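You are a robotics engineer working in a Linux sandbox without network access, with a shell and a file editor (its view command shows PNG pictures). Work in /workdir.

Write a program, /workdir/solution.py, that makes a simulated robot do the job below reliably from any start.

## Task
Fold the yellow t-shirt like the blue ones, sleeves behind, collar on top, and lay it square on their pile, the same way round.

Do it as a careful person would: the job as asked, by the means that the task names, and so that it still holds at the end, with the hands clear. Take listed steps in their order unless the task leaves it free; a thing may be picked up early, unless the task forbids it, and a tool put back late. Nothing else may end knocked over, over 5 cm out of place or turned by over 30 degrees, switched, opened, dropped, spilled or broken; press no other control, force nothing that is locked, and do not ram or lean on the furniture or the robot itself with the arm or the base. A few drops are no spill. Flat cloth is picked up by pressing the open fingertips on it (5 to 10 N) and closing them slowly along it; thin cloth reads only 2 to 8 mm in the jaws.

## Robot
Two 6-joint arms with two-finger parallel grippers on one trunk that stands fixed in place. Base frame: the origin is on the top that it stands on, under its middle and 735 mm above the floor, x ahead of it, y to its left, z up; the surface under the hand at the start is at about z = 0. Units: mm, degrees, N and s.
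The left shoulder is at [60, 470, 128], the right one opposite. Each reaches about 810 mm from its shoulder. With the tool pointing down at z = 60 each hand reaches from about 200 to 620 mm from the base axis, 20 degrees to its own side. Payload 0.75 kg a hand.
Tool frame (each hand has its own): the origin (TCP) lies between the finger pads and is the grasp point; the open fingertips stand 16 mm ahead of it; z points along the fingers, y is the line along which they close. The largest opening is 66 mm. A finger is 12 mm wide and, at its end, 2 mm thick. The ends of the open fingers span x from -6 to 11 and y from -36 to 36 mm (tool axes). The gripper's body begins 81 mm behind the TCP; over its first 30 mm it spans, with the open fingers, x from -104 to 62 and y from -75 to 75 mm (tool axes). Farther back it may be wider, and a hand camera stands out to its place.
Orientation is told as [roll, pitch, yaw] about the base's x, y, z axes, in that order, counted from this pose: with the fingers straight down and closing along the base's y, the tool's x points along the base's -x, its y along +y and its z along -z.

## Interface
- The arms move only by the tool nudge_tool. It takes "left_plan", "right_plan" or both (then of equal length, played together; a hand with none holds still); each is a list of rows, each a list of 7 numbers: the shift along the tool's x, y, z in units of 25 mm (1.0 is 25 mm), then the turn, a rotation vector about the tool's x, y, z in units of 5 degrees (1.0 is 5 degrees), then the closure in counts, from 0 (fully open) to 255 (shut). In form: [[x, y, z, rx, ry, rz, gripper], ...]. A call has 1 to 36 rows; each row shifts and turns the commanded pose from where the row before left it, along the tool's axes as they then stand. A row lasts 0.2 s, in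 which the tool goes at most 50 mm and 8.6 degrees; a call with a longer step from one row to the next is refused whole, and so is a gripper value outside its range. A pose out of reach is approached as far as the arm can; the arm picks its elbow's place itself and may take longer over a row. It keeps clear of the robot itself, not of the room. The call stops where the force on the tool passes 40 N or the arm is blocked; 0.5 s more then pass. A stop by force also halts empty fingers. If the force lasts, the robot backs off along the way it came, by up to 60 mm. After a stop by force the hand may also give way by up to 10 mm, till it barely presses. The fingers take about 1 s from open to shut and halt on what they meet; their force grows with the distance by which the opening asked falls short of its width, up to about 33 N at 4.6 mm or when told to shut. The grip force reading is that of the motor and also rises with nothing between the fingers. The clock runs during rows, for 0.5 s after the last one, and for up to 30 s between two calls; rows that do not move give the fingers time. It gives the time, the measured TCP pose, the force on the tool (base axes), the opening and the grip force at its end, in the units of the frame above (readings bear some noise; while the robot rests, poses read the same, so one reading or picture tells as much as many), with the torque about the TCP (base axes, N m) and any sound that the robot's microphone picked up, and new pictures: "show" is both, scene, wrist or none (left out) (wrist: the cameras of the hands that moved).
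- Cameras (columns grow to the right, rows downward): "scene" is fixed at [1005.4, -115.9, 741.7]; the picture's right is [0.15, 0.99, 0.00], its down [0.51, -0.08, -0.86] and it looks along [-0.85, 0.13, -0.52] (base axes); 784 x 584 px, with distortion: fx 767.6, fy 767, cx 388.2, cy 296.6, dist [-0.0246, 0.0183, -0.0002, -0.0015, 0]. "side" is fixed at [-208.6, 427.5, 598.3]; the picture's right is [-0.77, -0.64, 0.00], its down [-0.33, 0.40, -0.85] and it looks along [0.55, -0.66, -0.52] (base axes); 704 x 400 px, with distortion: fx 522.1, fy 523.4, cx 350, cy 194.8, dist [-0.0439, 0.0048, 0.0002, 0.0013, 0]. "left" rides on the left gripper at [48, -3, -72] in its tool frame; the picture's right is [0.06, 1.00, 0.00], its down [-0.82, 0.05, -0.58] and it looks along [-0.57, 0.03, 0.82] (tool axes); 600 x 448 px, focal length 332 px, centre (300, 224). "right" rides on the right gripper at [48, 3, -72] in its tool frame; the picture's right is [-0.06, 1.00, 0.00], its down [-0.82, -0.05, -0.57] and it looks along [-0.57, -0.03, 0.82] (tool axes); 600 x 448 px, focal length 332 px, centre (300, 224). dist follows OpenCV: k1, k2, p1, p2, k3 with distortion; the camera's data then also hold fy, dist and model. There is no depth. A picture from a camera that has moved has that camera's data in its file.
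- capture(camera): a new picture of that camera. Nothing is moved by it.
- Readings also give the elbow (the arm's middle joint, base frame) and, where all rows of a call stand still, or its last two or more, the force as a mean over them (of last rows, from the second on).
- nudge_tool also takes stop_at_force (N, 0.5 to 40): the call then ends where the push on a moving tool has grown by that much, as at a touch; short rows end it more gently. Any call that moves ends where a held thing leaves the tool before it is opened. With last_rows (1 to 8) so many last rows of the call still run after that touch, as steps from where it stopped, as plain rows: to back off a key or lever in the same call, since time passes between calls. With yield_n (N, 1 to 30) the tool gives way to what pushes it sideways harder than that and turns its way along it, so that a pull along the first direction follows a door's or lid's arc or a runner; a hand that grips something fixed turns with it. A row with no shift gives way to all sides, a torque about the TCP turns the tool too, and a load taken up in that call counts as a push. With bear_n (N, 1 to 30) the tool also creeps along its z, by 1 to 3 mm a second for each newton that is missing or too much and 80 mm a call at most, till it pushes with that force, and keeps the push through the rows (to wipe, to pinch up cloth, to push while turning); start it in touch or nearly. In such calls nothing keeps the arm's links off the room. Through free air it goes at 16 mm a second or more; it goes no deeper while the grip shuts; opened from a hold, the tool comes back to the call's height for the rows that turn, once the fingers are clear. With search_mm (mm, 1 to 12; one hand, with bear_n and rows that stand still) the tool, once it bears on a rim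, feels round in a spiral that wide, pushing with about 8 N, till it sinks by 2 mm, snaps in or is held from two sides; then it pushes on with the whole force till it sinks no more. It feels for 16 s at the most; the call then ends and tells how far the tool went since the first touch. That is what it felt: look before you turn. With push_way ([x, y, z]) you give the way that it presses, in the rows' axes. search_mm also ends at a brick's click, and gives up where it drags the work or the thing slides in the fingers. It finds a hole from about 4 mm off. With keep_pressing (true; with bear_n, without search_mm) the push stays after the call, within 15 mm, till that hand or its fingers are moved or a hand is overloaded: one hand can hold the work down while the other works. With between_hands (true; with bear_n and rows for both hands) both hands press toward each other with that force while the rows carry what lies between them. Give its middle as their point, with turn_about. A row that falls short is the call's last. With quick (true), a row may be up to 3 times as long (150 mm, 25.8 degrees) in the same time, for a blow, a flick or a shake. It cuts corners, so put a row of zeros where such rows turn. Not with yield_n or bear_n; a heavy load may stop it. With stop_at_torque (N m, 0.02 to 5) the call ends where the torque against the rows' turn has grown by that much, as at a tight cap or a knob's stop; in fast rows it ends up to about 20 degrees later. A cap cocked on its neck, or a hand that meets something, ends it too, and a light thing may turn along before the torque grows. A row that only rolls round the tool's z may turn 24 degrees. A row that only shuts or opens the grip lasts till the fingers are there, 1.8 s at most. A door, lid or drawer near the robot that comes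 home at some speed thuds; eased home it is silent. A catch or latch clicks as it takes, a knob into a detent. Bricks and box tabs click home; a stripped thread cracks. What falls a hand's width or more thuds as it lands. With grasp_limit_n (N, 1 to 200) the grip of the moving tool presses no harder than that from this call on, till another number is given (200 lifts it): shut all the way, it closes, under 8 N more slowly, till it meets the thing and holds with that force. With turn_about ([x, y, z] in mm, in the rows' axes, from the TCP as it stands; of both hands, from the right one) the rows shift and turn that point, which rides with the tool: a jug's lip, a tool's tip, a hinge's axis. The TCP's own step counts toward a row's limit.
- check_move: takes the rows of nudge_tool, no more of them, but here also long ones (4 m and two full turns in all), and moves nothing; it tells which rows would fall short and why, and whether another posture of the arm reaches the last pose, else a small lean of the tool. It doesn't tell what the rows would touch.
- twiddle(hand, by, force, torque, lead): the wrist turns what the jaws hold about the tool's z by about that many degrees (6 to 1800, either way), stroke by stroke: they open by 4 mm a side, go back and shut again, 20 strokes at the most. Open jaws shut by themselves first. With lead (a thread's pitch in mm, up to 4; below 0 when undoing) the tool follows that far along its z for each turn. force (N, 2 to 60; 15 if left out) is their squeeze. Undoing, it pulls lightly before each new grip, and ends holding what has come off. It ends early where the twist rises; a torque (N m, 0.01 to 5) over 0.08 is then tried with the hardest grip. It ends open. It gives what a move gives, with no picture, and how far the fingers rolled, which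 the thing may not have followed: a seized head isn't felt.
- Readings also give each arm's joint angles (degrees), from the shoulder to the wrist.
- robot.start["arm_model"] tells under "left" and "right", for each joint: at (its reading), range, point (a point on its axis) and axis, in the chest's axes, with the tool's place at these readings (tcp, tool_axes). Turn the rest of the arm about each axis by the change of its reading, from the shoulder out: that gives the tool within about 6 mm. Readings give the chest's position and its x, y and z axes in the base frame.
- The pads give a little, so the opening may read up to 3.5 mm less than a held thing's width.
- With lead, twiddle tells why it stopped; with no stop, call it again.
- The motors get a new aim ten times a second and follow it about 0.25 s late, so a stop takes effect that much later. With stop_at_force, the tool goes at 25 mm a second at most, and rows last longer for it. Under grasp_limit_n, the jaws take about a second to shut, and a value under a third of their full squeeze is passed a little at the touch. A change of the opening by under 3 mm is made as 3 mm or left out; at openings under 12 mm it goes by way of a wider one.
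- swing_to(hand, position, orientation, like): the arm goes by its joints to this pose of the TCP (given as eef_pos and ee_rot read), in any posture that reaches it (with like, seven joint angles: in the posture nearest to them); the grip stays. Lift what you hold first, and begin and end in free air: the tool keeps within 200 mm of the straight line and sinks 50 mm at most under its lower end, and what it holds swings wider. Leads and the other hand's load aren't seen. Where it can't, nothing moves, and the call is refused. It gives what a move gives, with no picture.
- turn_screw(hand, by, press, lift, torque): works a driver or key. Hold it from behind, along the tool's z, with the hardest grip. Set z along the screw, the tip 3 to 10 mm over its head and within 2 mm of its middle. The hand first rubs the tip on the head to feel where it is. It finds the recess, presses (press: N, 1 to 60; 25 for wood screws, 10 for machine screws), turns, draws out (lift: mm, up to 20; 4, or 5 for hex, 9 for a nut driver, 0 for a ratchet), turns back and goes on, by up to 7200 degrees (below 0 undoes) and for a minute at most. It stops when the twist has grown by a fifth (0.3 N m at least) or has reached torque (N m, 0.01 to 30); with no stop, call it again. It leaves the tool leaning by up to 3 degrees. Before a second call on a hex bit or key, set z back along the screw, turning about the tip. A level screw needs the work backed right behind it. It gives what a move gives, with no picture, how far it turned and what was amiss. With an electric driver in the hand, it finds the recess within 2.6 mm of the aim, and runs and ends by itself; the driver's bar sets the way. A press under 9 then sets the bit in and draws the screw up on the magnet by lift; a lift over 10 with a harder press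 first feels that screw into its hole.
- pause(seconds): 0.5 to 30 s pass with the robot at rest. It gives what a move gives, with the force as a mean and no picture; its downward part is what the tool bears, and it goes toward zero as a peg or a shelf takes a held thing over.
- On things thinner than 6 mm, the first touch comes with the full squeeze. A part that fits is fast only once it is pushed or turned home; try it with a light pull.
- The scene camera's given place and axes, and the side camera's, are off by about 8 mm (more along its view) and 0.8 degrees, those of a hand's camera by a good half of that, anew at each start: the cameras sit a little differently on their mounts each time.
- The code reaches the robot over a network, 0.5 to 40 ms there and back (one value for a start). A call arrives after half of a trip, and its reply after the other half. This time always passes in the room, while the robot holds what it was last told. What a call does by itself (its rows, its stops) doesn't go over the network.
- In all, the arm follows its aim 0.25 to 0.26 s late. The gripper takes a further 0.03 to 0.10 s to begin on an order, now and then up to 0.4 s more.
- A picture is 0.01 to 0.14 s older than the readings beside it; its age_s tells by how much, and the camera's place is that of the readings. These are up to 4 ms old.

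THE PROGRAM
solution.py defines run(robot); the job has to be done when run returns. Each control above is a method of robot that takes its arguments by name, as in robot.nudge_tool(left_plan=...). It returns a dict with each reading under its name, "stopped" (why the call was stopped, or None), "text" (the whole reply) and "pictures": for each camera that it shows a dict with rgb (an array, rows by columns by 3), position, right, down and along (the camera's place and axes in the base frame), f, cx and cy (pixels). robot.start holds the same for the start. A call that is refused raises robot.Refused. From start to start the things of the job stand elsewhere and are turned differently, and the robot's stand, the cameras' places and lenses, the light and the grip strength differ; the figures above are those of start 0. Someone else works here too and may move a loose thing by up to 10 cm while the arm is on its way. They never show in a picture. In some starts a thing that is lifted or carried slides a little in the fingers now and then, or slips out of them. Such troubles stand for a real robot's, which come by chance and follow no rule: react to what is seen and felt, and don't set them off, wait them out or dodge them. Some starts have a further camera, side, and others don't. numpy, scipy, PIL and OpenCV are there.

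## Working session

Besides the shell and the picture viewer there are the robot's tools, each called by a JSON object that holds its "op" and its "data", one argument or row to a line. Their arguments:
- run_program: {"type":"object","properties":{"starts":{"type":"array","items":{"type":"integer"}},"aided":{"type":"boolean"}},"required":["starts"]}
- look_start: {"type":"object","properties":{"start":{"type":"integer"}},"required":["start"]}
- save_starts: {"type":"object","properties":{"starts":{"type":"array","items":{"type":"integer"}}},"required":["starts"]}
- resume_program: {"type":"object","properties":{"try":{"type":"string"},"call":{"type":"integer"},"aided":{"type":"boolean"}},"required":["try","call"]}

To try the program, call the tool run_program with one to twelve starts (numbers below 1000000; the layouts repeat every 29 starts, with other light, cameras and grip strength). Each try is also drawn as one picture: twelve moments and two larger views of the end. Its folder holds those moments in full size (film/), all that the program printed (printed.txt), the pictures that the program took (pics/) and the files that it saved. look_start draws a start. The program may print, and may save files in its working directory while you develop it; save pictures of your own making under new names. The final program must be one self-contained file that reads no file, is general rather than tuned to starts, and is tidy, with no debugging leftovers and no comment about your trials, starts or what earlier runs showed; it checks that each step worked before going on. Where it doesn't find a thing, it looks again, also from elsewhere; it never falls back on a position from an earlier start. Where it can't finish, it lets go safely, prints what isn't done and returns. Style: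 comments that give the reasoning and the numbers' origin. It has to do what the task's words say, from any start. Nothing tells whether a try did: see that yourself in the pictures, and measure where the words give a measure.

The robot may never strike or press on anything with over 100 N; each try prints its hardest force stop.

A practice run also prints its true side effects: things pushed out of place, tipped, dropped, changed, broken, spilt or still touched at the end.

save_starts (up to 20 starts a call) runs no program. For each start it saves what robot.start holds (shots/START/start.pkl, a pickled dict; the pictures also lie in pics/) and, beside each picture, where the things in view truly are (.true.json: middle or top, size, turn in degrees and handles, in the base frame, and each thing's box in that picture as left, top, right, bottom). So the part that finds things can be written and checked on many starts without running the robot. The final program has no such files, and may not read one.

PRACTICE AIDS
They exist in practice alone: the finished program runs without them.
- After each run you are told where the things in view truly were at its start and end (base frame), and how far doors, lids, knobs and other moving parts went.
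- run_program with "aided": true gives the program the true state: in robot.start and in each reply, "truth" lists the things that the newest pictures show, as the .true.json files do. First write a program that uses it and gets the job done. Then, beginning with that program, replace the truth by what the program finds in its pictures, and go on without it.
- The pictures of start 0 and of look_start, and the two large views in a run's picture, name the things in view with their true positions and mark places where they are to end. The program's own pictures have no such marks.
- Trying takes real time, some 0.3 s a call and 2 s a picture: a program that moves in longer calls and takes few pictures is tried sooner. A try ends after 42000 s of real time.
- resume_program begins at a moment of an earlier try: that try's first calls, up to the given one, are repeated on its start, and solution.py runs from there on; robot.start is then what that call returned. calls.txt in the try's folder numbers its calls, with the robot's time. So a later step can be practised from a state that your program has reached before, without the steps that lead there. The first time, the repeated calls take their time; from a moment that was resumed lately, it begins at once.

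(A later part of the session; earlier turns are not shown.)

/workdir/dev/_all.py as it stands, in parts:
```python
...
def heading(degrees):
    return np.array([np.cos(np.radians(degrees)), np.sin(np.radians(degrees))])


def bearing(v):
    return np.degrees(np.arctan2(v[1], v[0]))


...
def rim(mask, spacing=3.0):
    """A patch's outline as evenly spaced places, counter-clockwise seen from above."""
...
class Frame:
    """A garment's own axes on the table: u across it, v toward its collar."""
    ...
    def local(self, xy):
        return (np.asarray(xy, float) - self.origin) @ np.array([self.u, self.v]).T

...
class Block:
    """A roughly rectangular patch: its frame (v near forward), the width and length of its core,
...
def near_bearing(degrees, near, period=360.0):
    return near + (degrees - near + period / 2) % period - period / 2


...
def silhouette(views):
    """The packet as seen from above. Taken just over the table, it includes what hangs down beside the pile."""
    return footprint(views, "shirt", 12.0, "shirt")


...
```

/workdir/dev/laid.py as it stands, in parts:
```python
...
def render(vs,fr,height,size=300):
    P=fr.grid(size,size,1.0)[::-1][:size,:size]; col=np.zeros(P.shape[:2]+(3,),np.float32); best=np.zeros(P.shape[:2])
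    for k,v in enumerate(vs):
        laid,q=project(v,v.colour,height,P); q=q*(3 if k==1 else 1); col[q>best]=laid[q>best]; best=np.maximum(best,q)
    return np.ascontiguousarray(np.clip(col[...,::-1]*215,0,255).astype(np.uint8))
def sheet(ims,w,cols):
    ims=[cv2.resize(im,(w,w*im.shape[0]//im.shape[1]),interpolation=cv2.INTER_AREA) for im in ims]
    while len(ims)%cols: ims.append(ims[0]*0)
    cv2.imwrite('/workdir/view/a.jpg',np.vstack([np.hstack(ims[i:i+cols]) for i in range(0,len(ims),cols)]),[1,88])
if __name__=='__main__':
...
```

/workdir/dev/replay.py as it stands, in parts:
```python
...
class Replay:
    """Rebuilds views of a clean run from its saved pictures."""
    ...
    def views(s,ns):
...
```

View /workdir/view/e1.jpg

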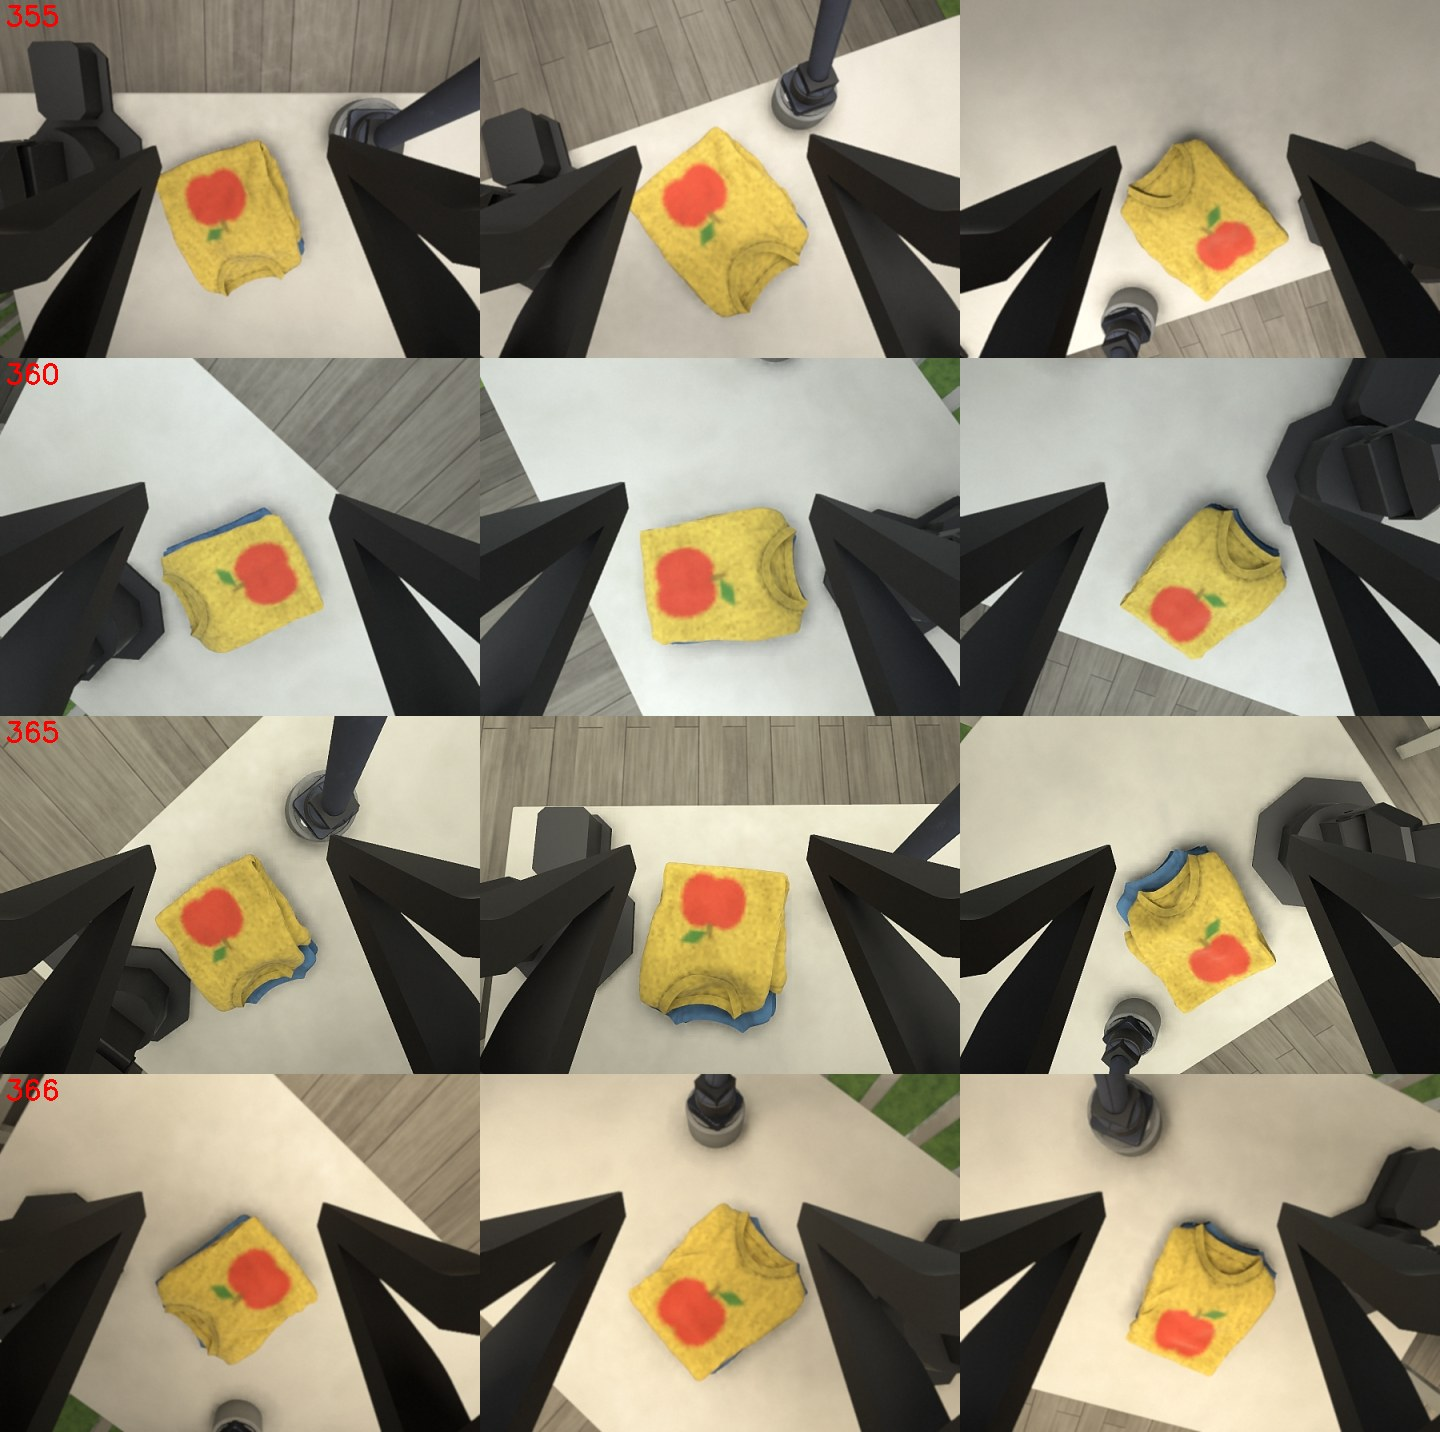

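View /workdir/view/e2.jpg

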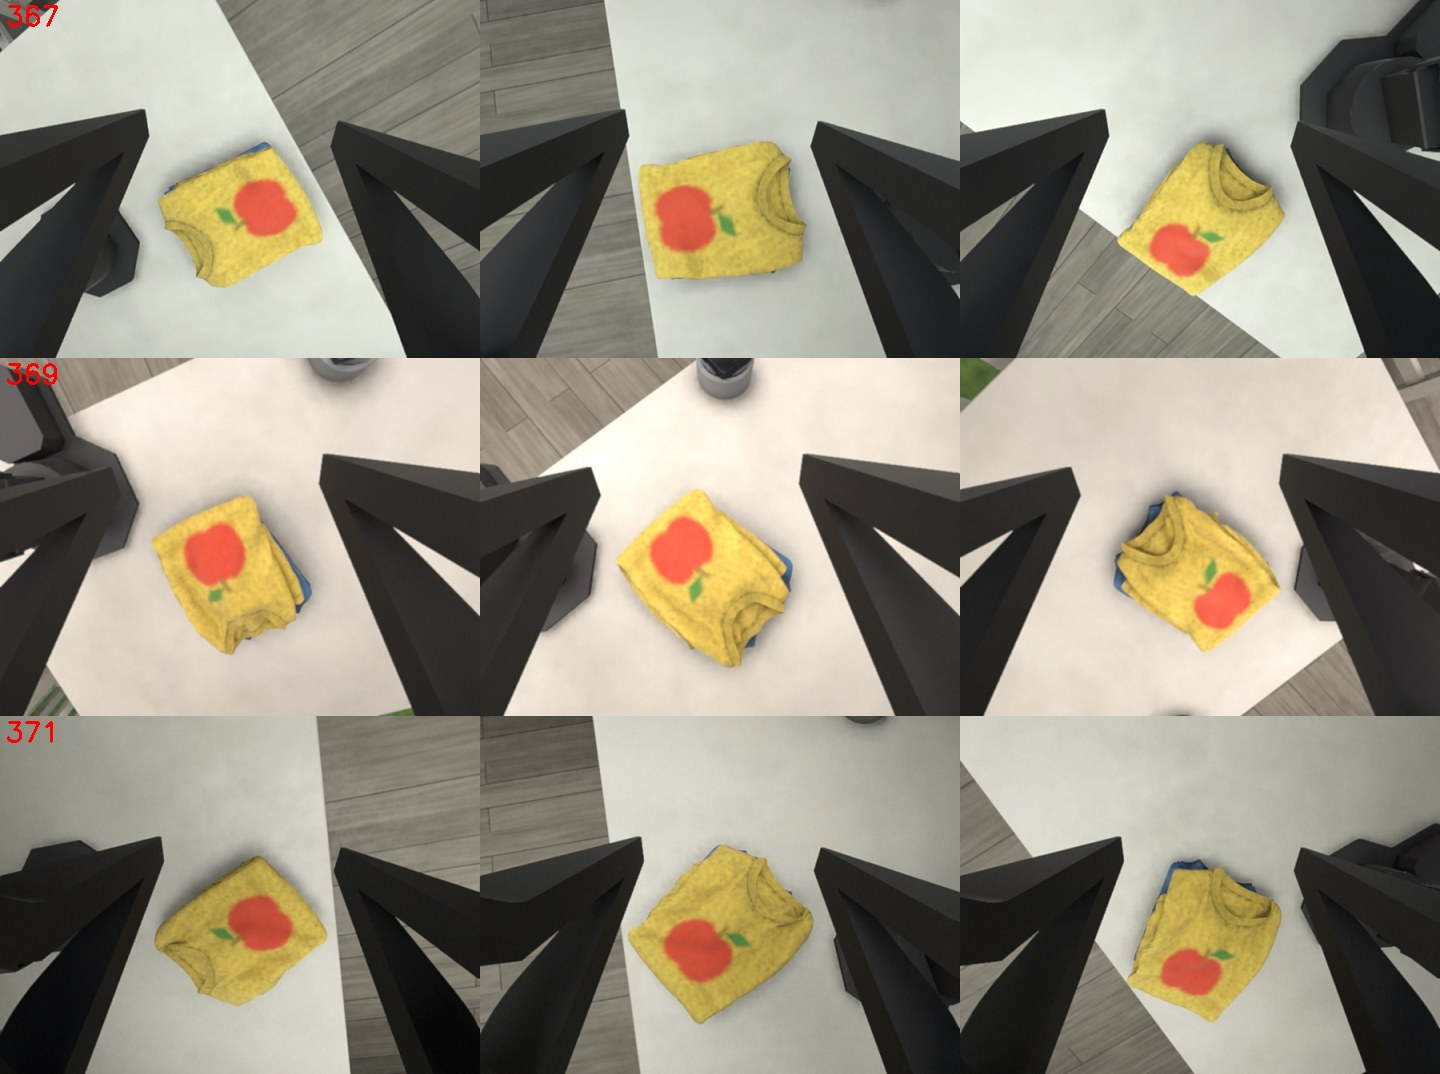

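View /workdir/view/e3.jpg

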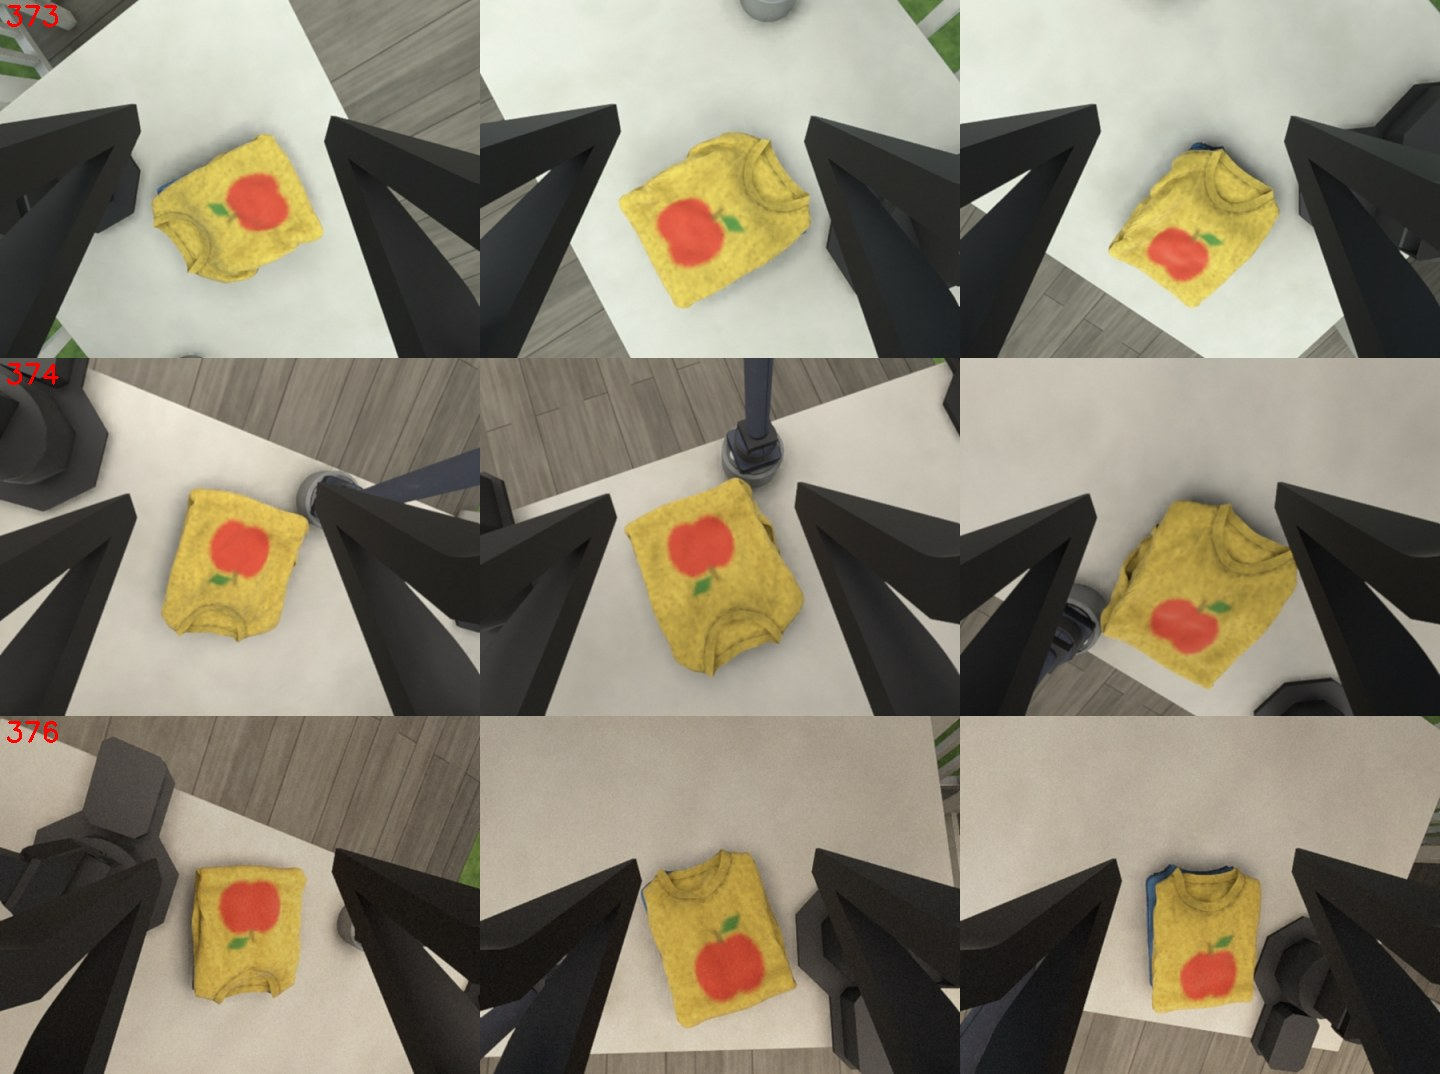

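View /workdir/view/f1.jpg

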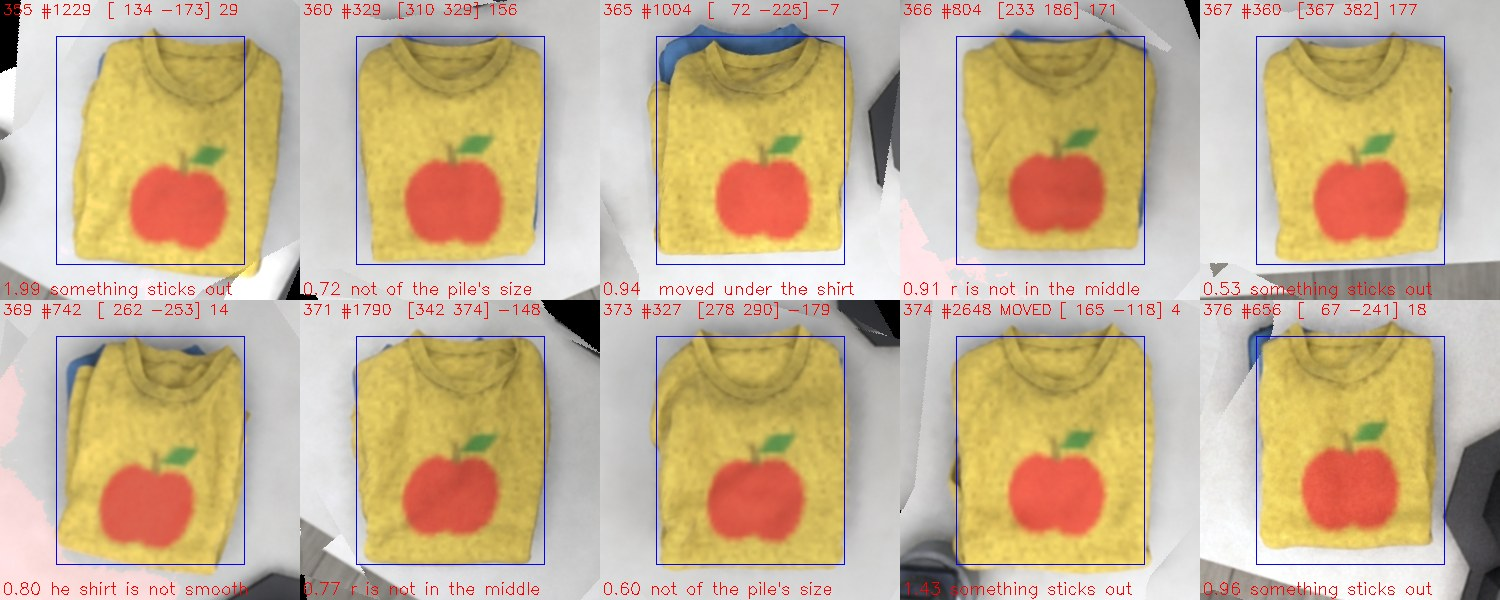

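```bash
cd /workdir/dev; cat > fin40.py <<'EOF'
from replay import *
from laid import render
T={355:((152,-193),-69,(255,-163),[(184,-112),(193,-235)]),360:((290,348),68,(203,379),[(209,330),(259,413)]),365:((102,-230),-97,(172,-250),[(147,-176),(155,-309)]),
366:((213,208),81,(122,209),[(139,140),(158,265)]),367:((361,393),88,(263,384),[(283,337),(293,441)]),369:((271,-256),-77,(372,-263),[(337,-195),(333,-307)]),
371:((338,365),126,(236,333),[(321,300),(265,424)]),373:((269,293),89,(162,286),[(224,225),(239,339)]),374:((166,-123),-85,(281,-125),[(199,-14),(211,-193)]),376:((86,-229),-73,(175,-198),[(131,-168),(152,-255)])}
ims=[]
for s,(c,t,top,hem) in T.items():
    F=Frame(c,heading(t+90)); r=Replay(f'/workdir/runs/040_start{s}'); vs=r.views(r.nums[-3:])
    m=silhouette(vs); k=Block(m,F.v); o=F.local(rim(m))
    print(s,'neck',np.round(F.local(np.array(top))),'hem u',np.round(F.local(np.array(hem))[:,0]),'beyond true edges L,fold,R,collar',np.round(np.r_[-o.min(0),o.max(0)]-[94.5,114.5]*2),'size',round(k.width),np.round(o.max(0)-o.min(0)),'skew',round(near_bearing(bearing(k.frame.v)-t-90,0),1),flush=True)
    im=render(vs,F,48.); cv2.rectangle(im,(56,36),(244,264),(255,0,0),1); u,v=F.local(np.array(top)); cv2.circle(im,(int(150+u),int(150-v)),3,(0,0,255),-1); cv2.putText(im,str(s),(2,16),0,.6,(0,0,255),2); ims.append(im)
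cv2.imwrite('/workdir/view/a.jpg',np.vstack([np.hstack(ims[:5]),np.hstack(ims[5:])]),[1,90])
EOF
timeout 200 python3 fin40.py; grep "^365\|^374\|^355" /tmp/h40.txt
```

```text
355 neck [  9. 107.] hem u [-64.  54.] beyond true edges L,fold,R,collar [ 1. 12.  5.  1.] size 187 [195. 242.] skew 0.7
360 neck [-4. 92.] hem u [-47.  49.] beyond true edges L,fold,R,collar [  2.  24. -11. -21.] size 168 [181. 232.] skew -2.6
365 neck [11. 72.] hem u [-59.  72.] beyond true edges L,fold,R,collar [  9.  22.   7. -28.] size 192 [205. 223.] skew -0.5
366 neck [-13.  90.] hem u [-79.  48.] beyond true edges L,fold,R,collar [  9.  10.  -7. -20.] size 172 [191. 219.] skew -0.5
367 neck [-12.  98.] hem u [-59.  46.] beyond true edges L,fold,R,collar [-0.  6. -0. -0.] size 178 [188. 235.] skew 1.4
369 neck [30. 97.] hem u [-45.  64.] beyond true edges L,fold,R,collar [-2. 16.  0. -4.] size 172 [187. 241.] skew -5.6
371 neck [ 34. 101.] hem u [-43.  91.] beyond true edges L,fold,R,collar [-2. 11. 15.  2.] size 185 [202. 242.] skew -4.3
373 neck [ -9. 107.] hem u [-69.  45.] beyond true edges L,fold,R,collar [ 1. 17. -1. -1.] size 180 [189. 246.] skew 1.8
374 neck [ 12. 114.] hem u [-106.   74.] beyond true edges L,fold,R,collar [24. 10.  4. 23.] size 205 [218. 262.] skew -1.6
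376 neck [-4. 94.] hem u [-45.  44.] beyond true edges L,fold,R,collar [-14.   7.  -1.  -5.] size 168 [174. 231.] skew 0.9
355 #289   0.55 0.00 0.55 0.73 1.02 0.60 2.08
355 #303   0.50 0.00 0.71 0.52 0.72 0.52 1.96
355 #318   0.36 0.00 0.60 0.37 0.66 0.17 1.80
355 #337 M 0.42 0.00 0.68 0.45 0.73 0.27 0.58
355 #754   0.55 0.00 0.61 0.43 0.52 0.06 0.71
355 #771 M 0.41 0.00 1.22 0.99 1.86 0.88 0.77
355 #783   0.64 0.00 0.53 0.31 0.33 0.16 0.70
355 #794   0.59 0.00 0.57 0.68 0.65 0.07 1.47
355 #800   0.55 0.00 0.65 0.74 0.60 0.06 1.52
355 #818 M 0.55 0.00 0.65 0.22 0.39 0.08 1.38
355 #836 M 0.50 0.00 0.61 0.20 0.35 0.08 1.86
355 #1181   0.45 0.00 0.61 0.31 0.31 0.01 0.61
355 #1198 M 0.64 0.00 1.72 1.36 2.13 0.86 0.53
355 #1209 M 0.20 0.00 1.79 1.54 2.36 1.71 0.63
355 #1223   0.96 0.00 1.01 1.28 1.93 0.77 0.60
355 #1229   0.68 0.00 1.00 1.31 1.99 0.80 0.49
365 #282   1.14 0.00 0.37 0.63 0.84 0.38 0.48
365 #297   1.00 0.00 0.32 0.59 0.78 0.26 0.48
365 #312   1.09 0.00 0.32 0.55 0.72 0.24 0.46
365 #330 M 1.05 0.00 0.34 0.26 0.54 0.27 0.48
365 #593   0.91 0.00 0.56 0.56 0.99 0.74 0.42
365 #607   0.82 0.00 0.52 0.51 0.98 0.71 0.42
365 #625 M 1.01 0.00 0.56 0.43 0.86 0.68 0.47
365 #959   0.45 0.00 0.62 0.85 0.53 0.32 0.50
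365 #978 M 0.45 0.89 0.60 0.39 0.40 0.18 0.53
365 #987   0.59 0.52 0.70 0.81 0.86 0.68 0.72
365 #997 M 0.45 0.95 0.68 0.34 0.49 0.50 0.47
365 #1004   0.36 0.94 0.62 0.37 0.47 0.33 0.45
374 #269   0.45 0.00 1.66 0.89 1.28 1.02 0.92
374 #285   0.46 0.00 1.45 0.84 1.20 1.02 1.15
374 #301   0.41 0.00 0.81 0.55 0.71 0.50 1.13
374 #316   0.50 0.00 0.86 0.57 0.75 0.40 1.52
374 #331   0.50 0.00 0.88 0.62 0.83 0.41 1.27
374 #349 M 0.42 0.00 1.07 0.74 1.13 0.77 0.57
374 #660 M 6.44 2.05 3.60 1.80 2.80 1.52 1.35
374 #678 M 6.02 1.82 3.51 1.79 2.78 1.49 1.01
374 #973   0.62 0.00 0.85 1.03 1.52 0.41 0.42
374 #988   1.12 0.00 0.86 1.06 1.57 0.54 0.43
374 #1002   0.68 0.00 0.94 1.15 1.72 0.83 0.67
374 #1020 M 0.68 0.00 0.59 0.44 0.72 0.18 0.65
374 #1304   0.95 0.00 1.23 1.59 2.45 0.97 1.58
374 #1322 M 0.73 0.00 0.50 0.46 0.79 0.39 0.87
374 #1632   3.36 0.00 1.91 1.58 2.43 1.21 0.74
374 #1650 M 0.41 0.00 1.32 0.86 1.23 0.73 0.50
374 #1893   0.77 0.00 0.39 0.71 0.99 0.55 1.63
374 #1907   0.73 0.00 0.35 0.63 0.92 0.40 1.66
374 #1921   0.59 0.00 0.37 0.69 0.99 0.37 1.46
374 #1938 M 0.55 0.00 0.35 0.36 0.86 0.34 1.66
374 #2266   1.09 0.00 0.99 1.00 1.47 0.84 1.10
374 #2280   1.09 0.00 1.09 1.11 1.66 0.92 1.11
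374 #2294   1.09 0.00 1.05 1.08 1.59 0.82 1.17
374 #2308   1.23 0.00 0.90 1.07 1.59 0.75 1.16
374 #2325 M 0.82 0.00 0.77 0.65 1.01 0.70 0.59
374 #2566   0.46 0.00 1.06 0.81 1.15 0.39 0.52
374 #2580   1.02 0.00 1.09 0.79 1.12 0.39 0.53
374 #2595   1.05 0.00 1.06 0.78 1.10 0.43 0.56
374 #2607   1.07 0.00 1.12 0.81 1.16 0.45 0.71
374 #2620   1.08 0.00 1.13 0.88 1.27 0.52 0.64
374 #2637 M 0.45 0.00 0.96 0.68 0.93 0.05 0.53
374 #2648 M 0.73 0.00 1.35 0.98 1.43 0.38 0.49
```

View /workdir/view/a.jpg

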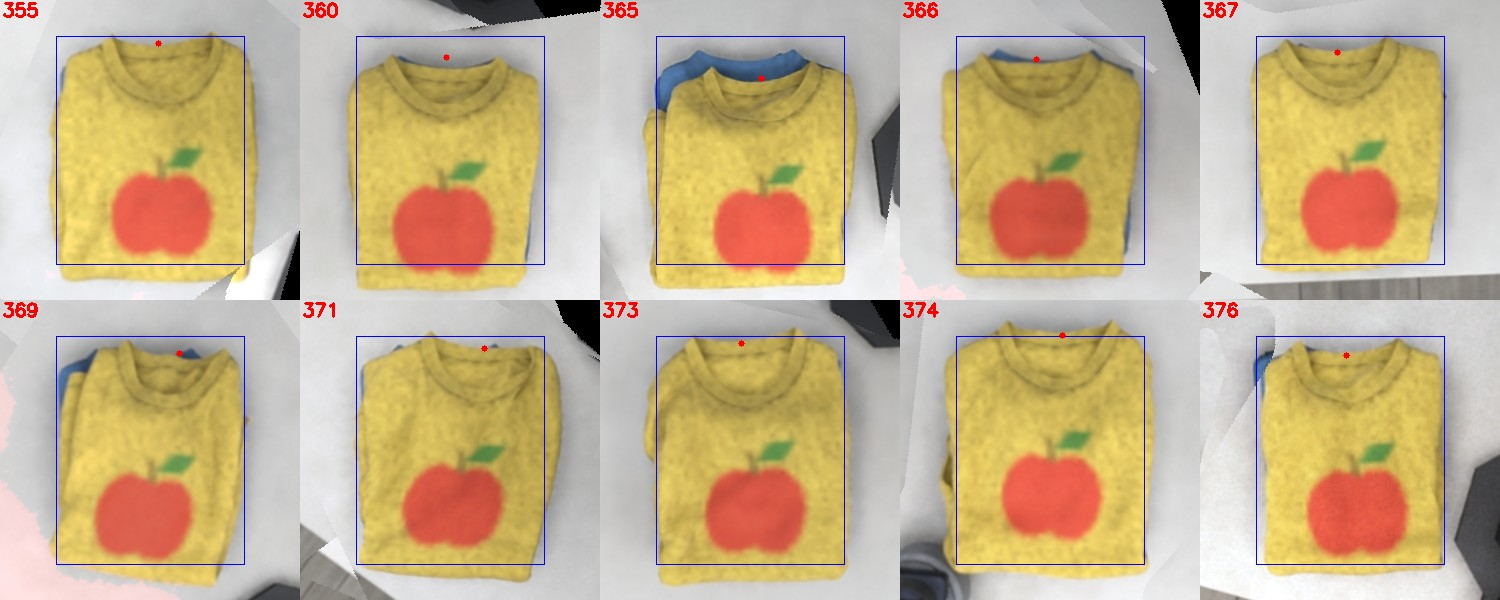

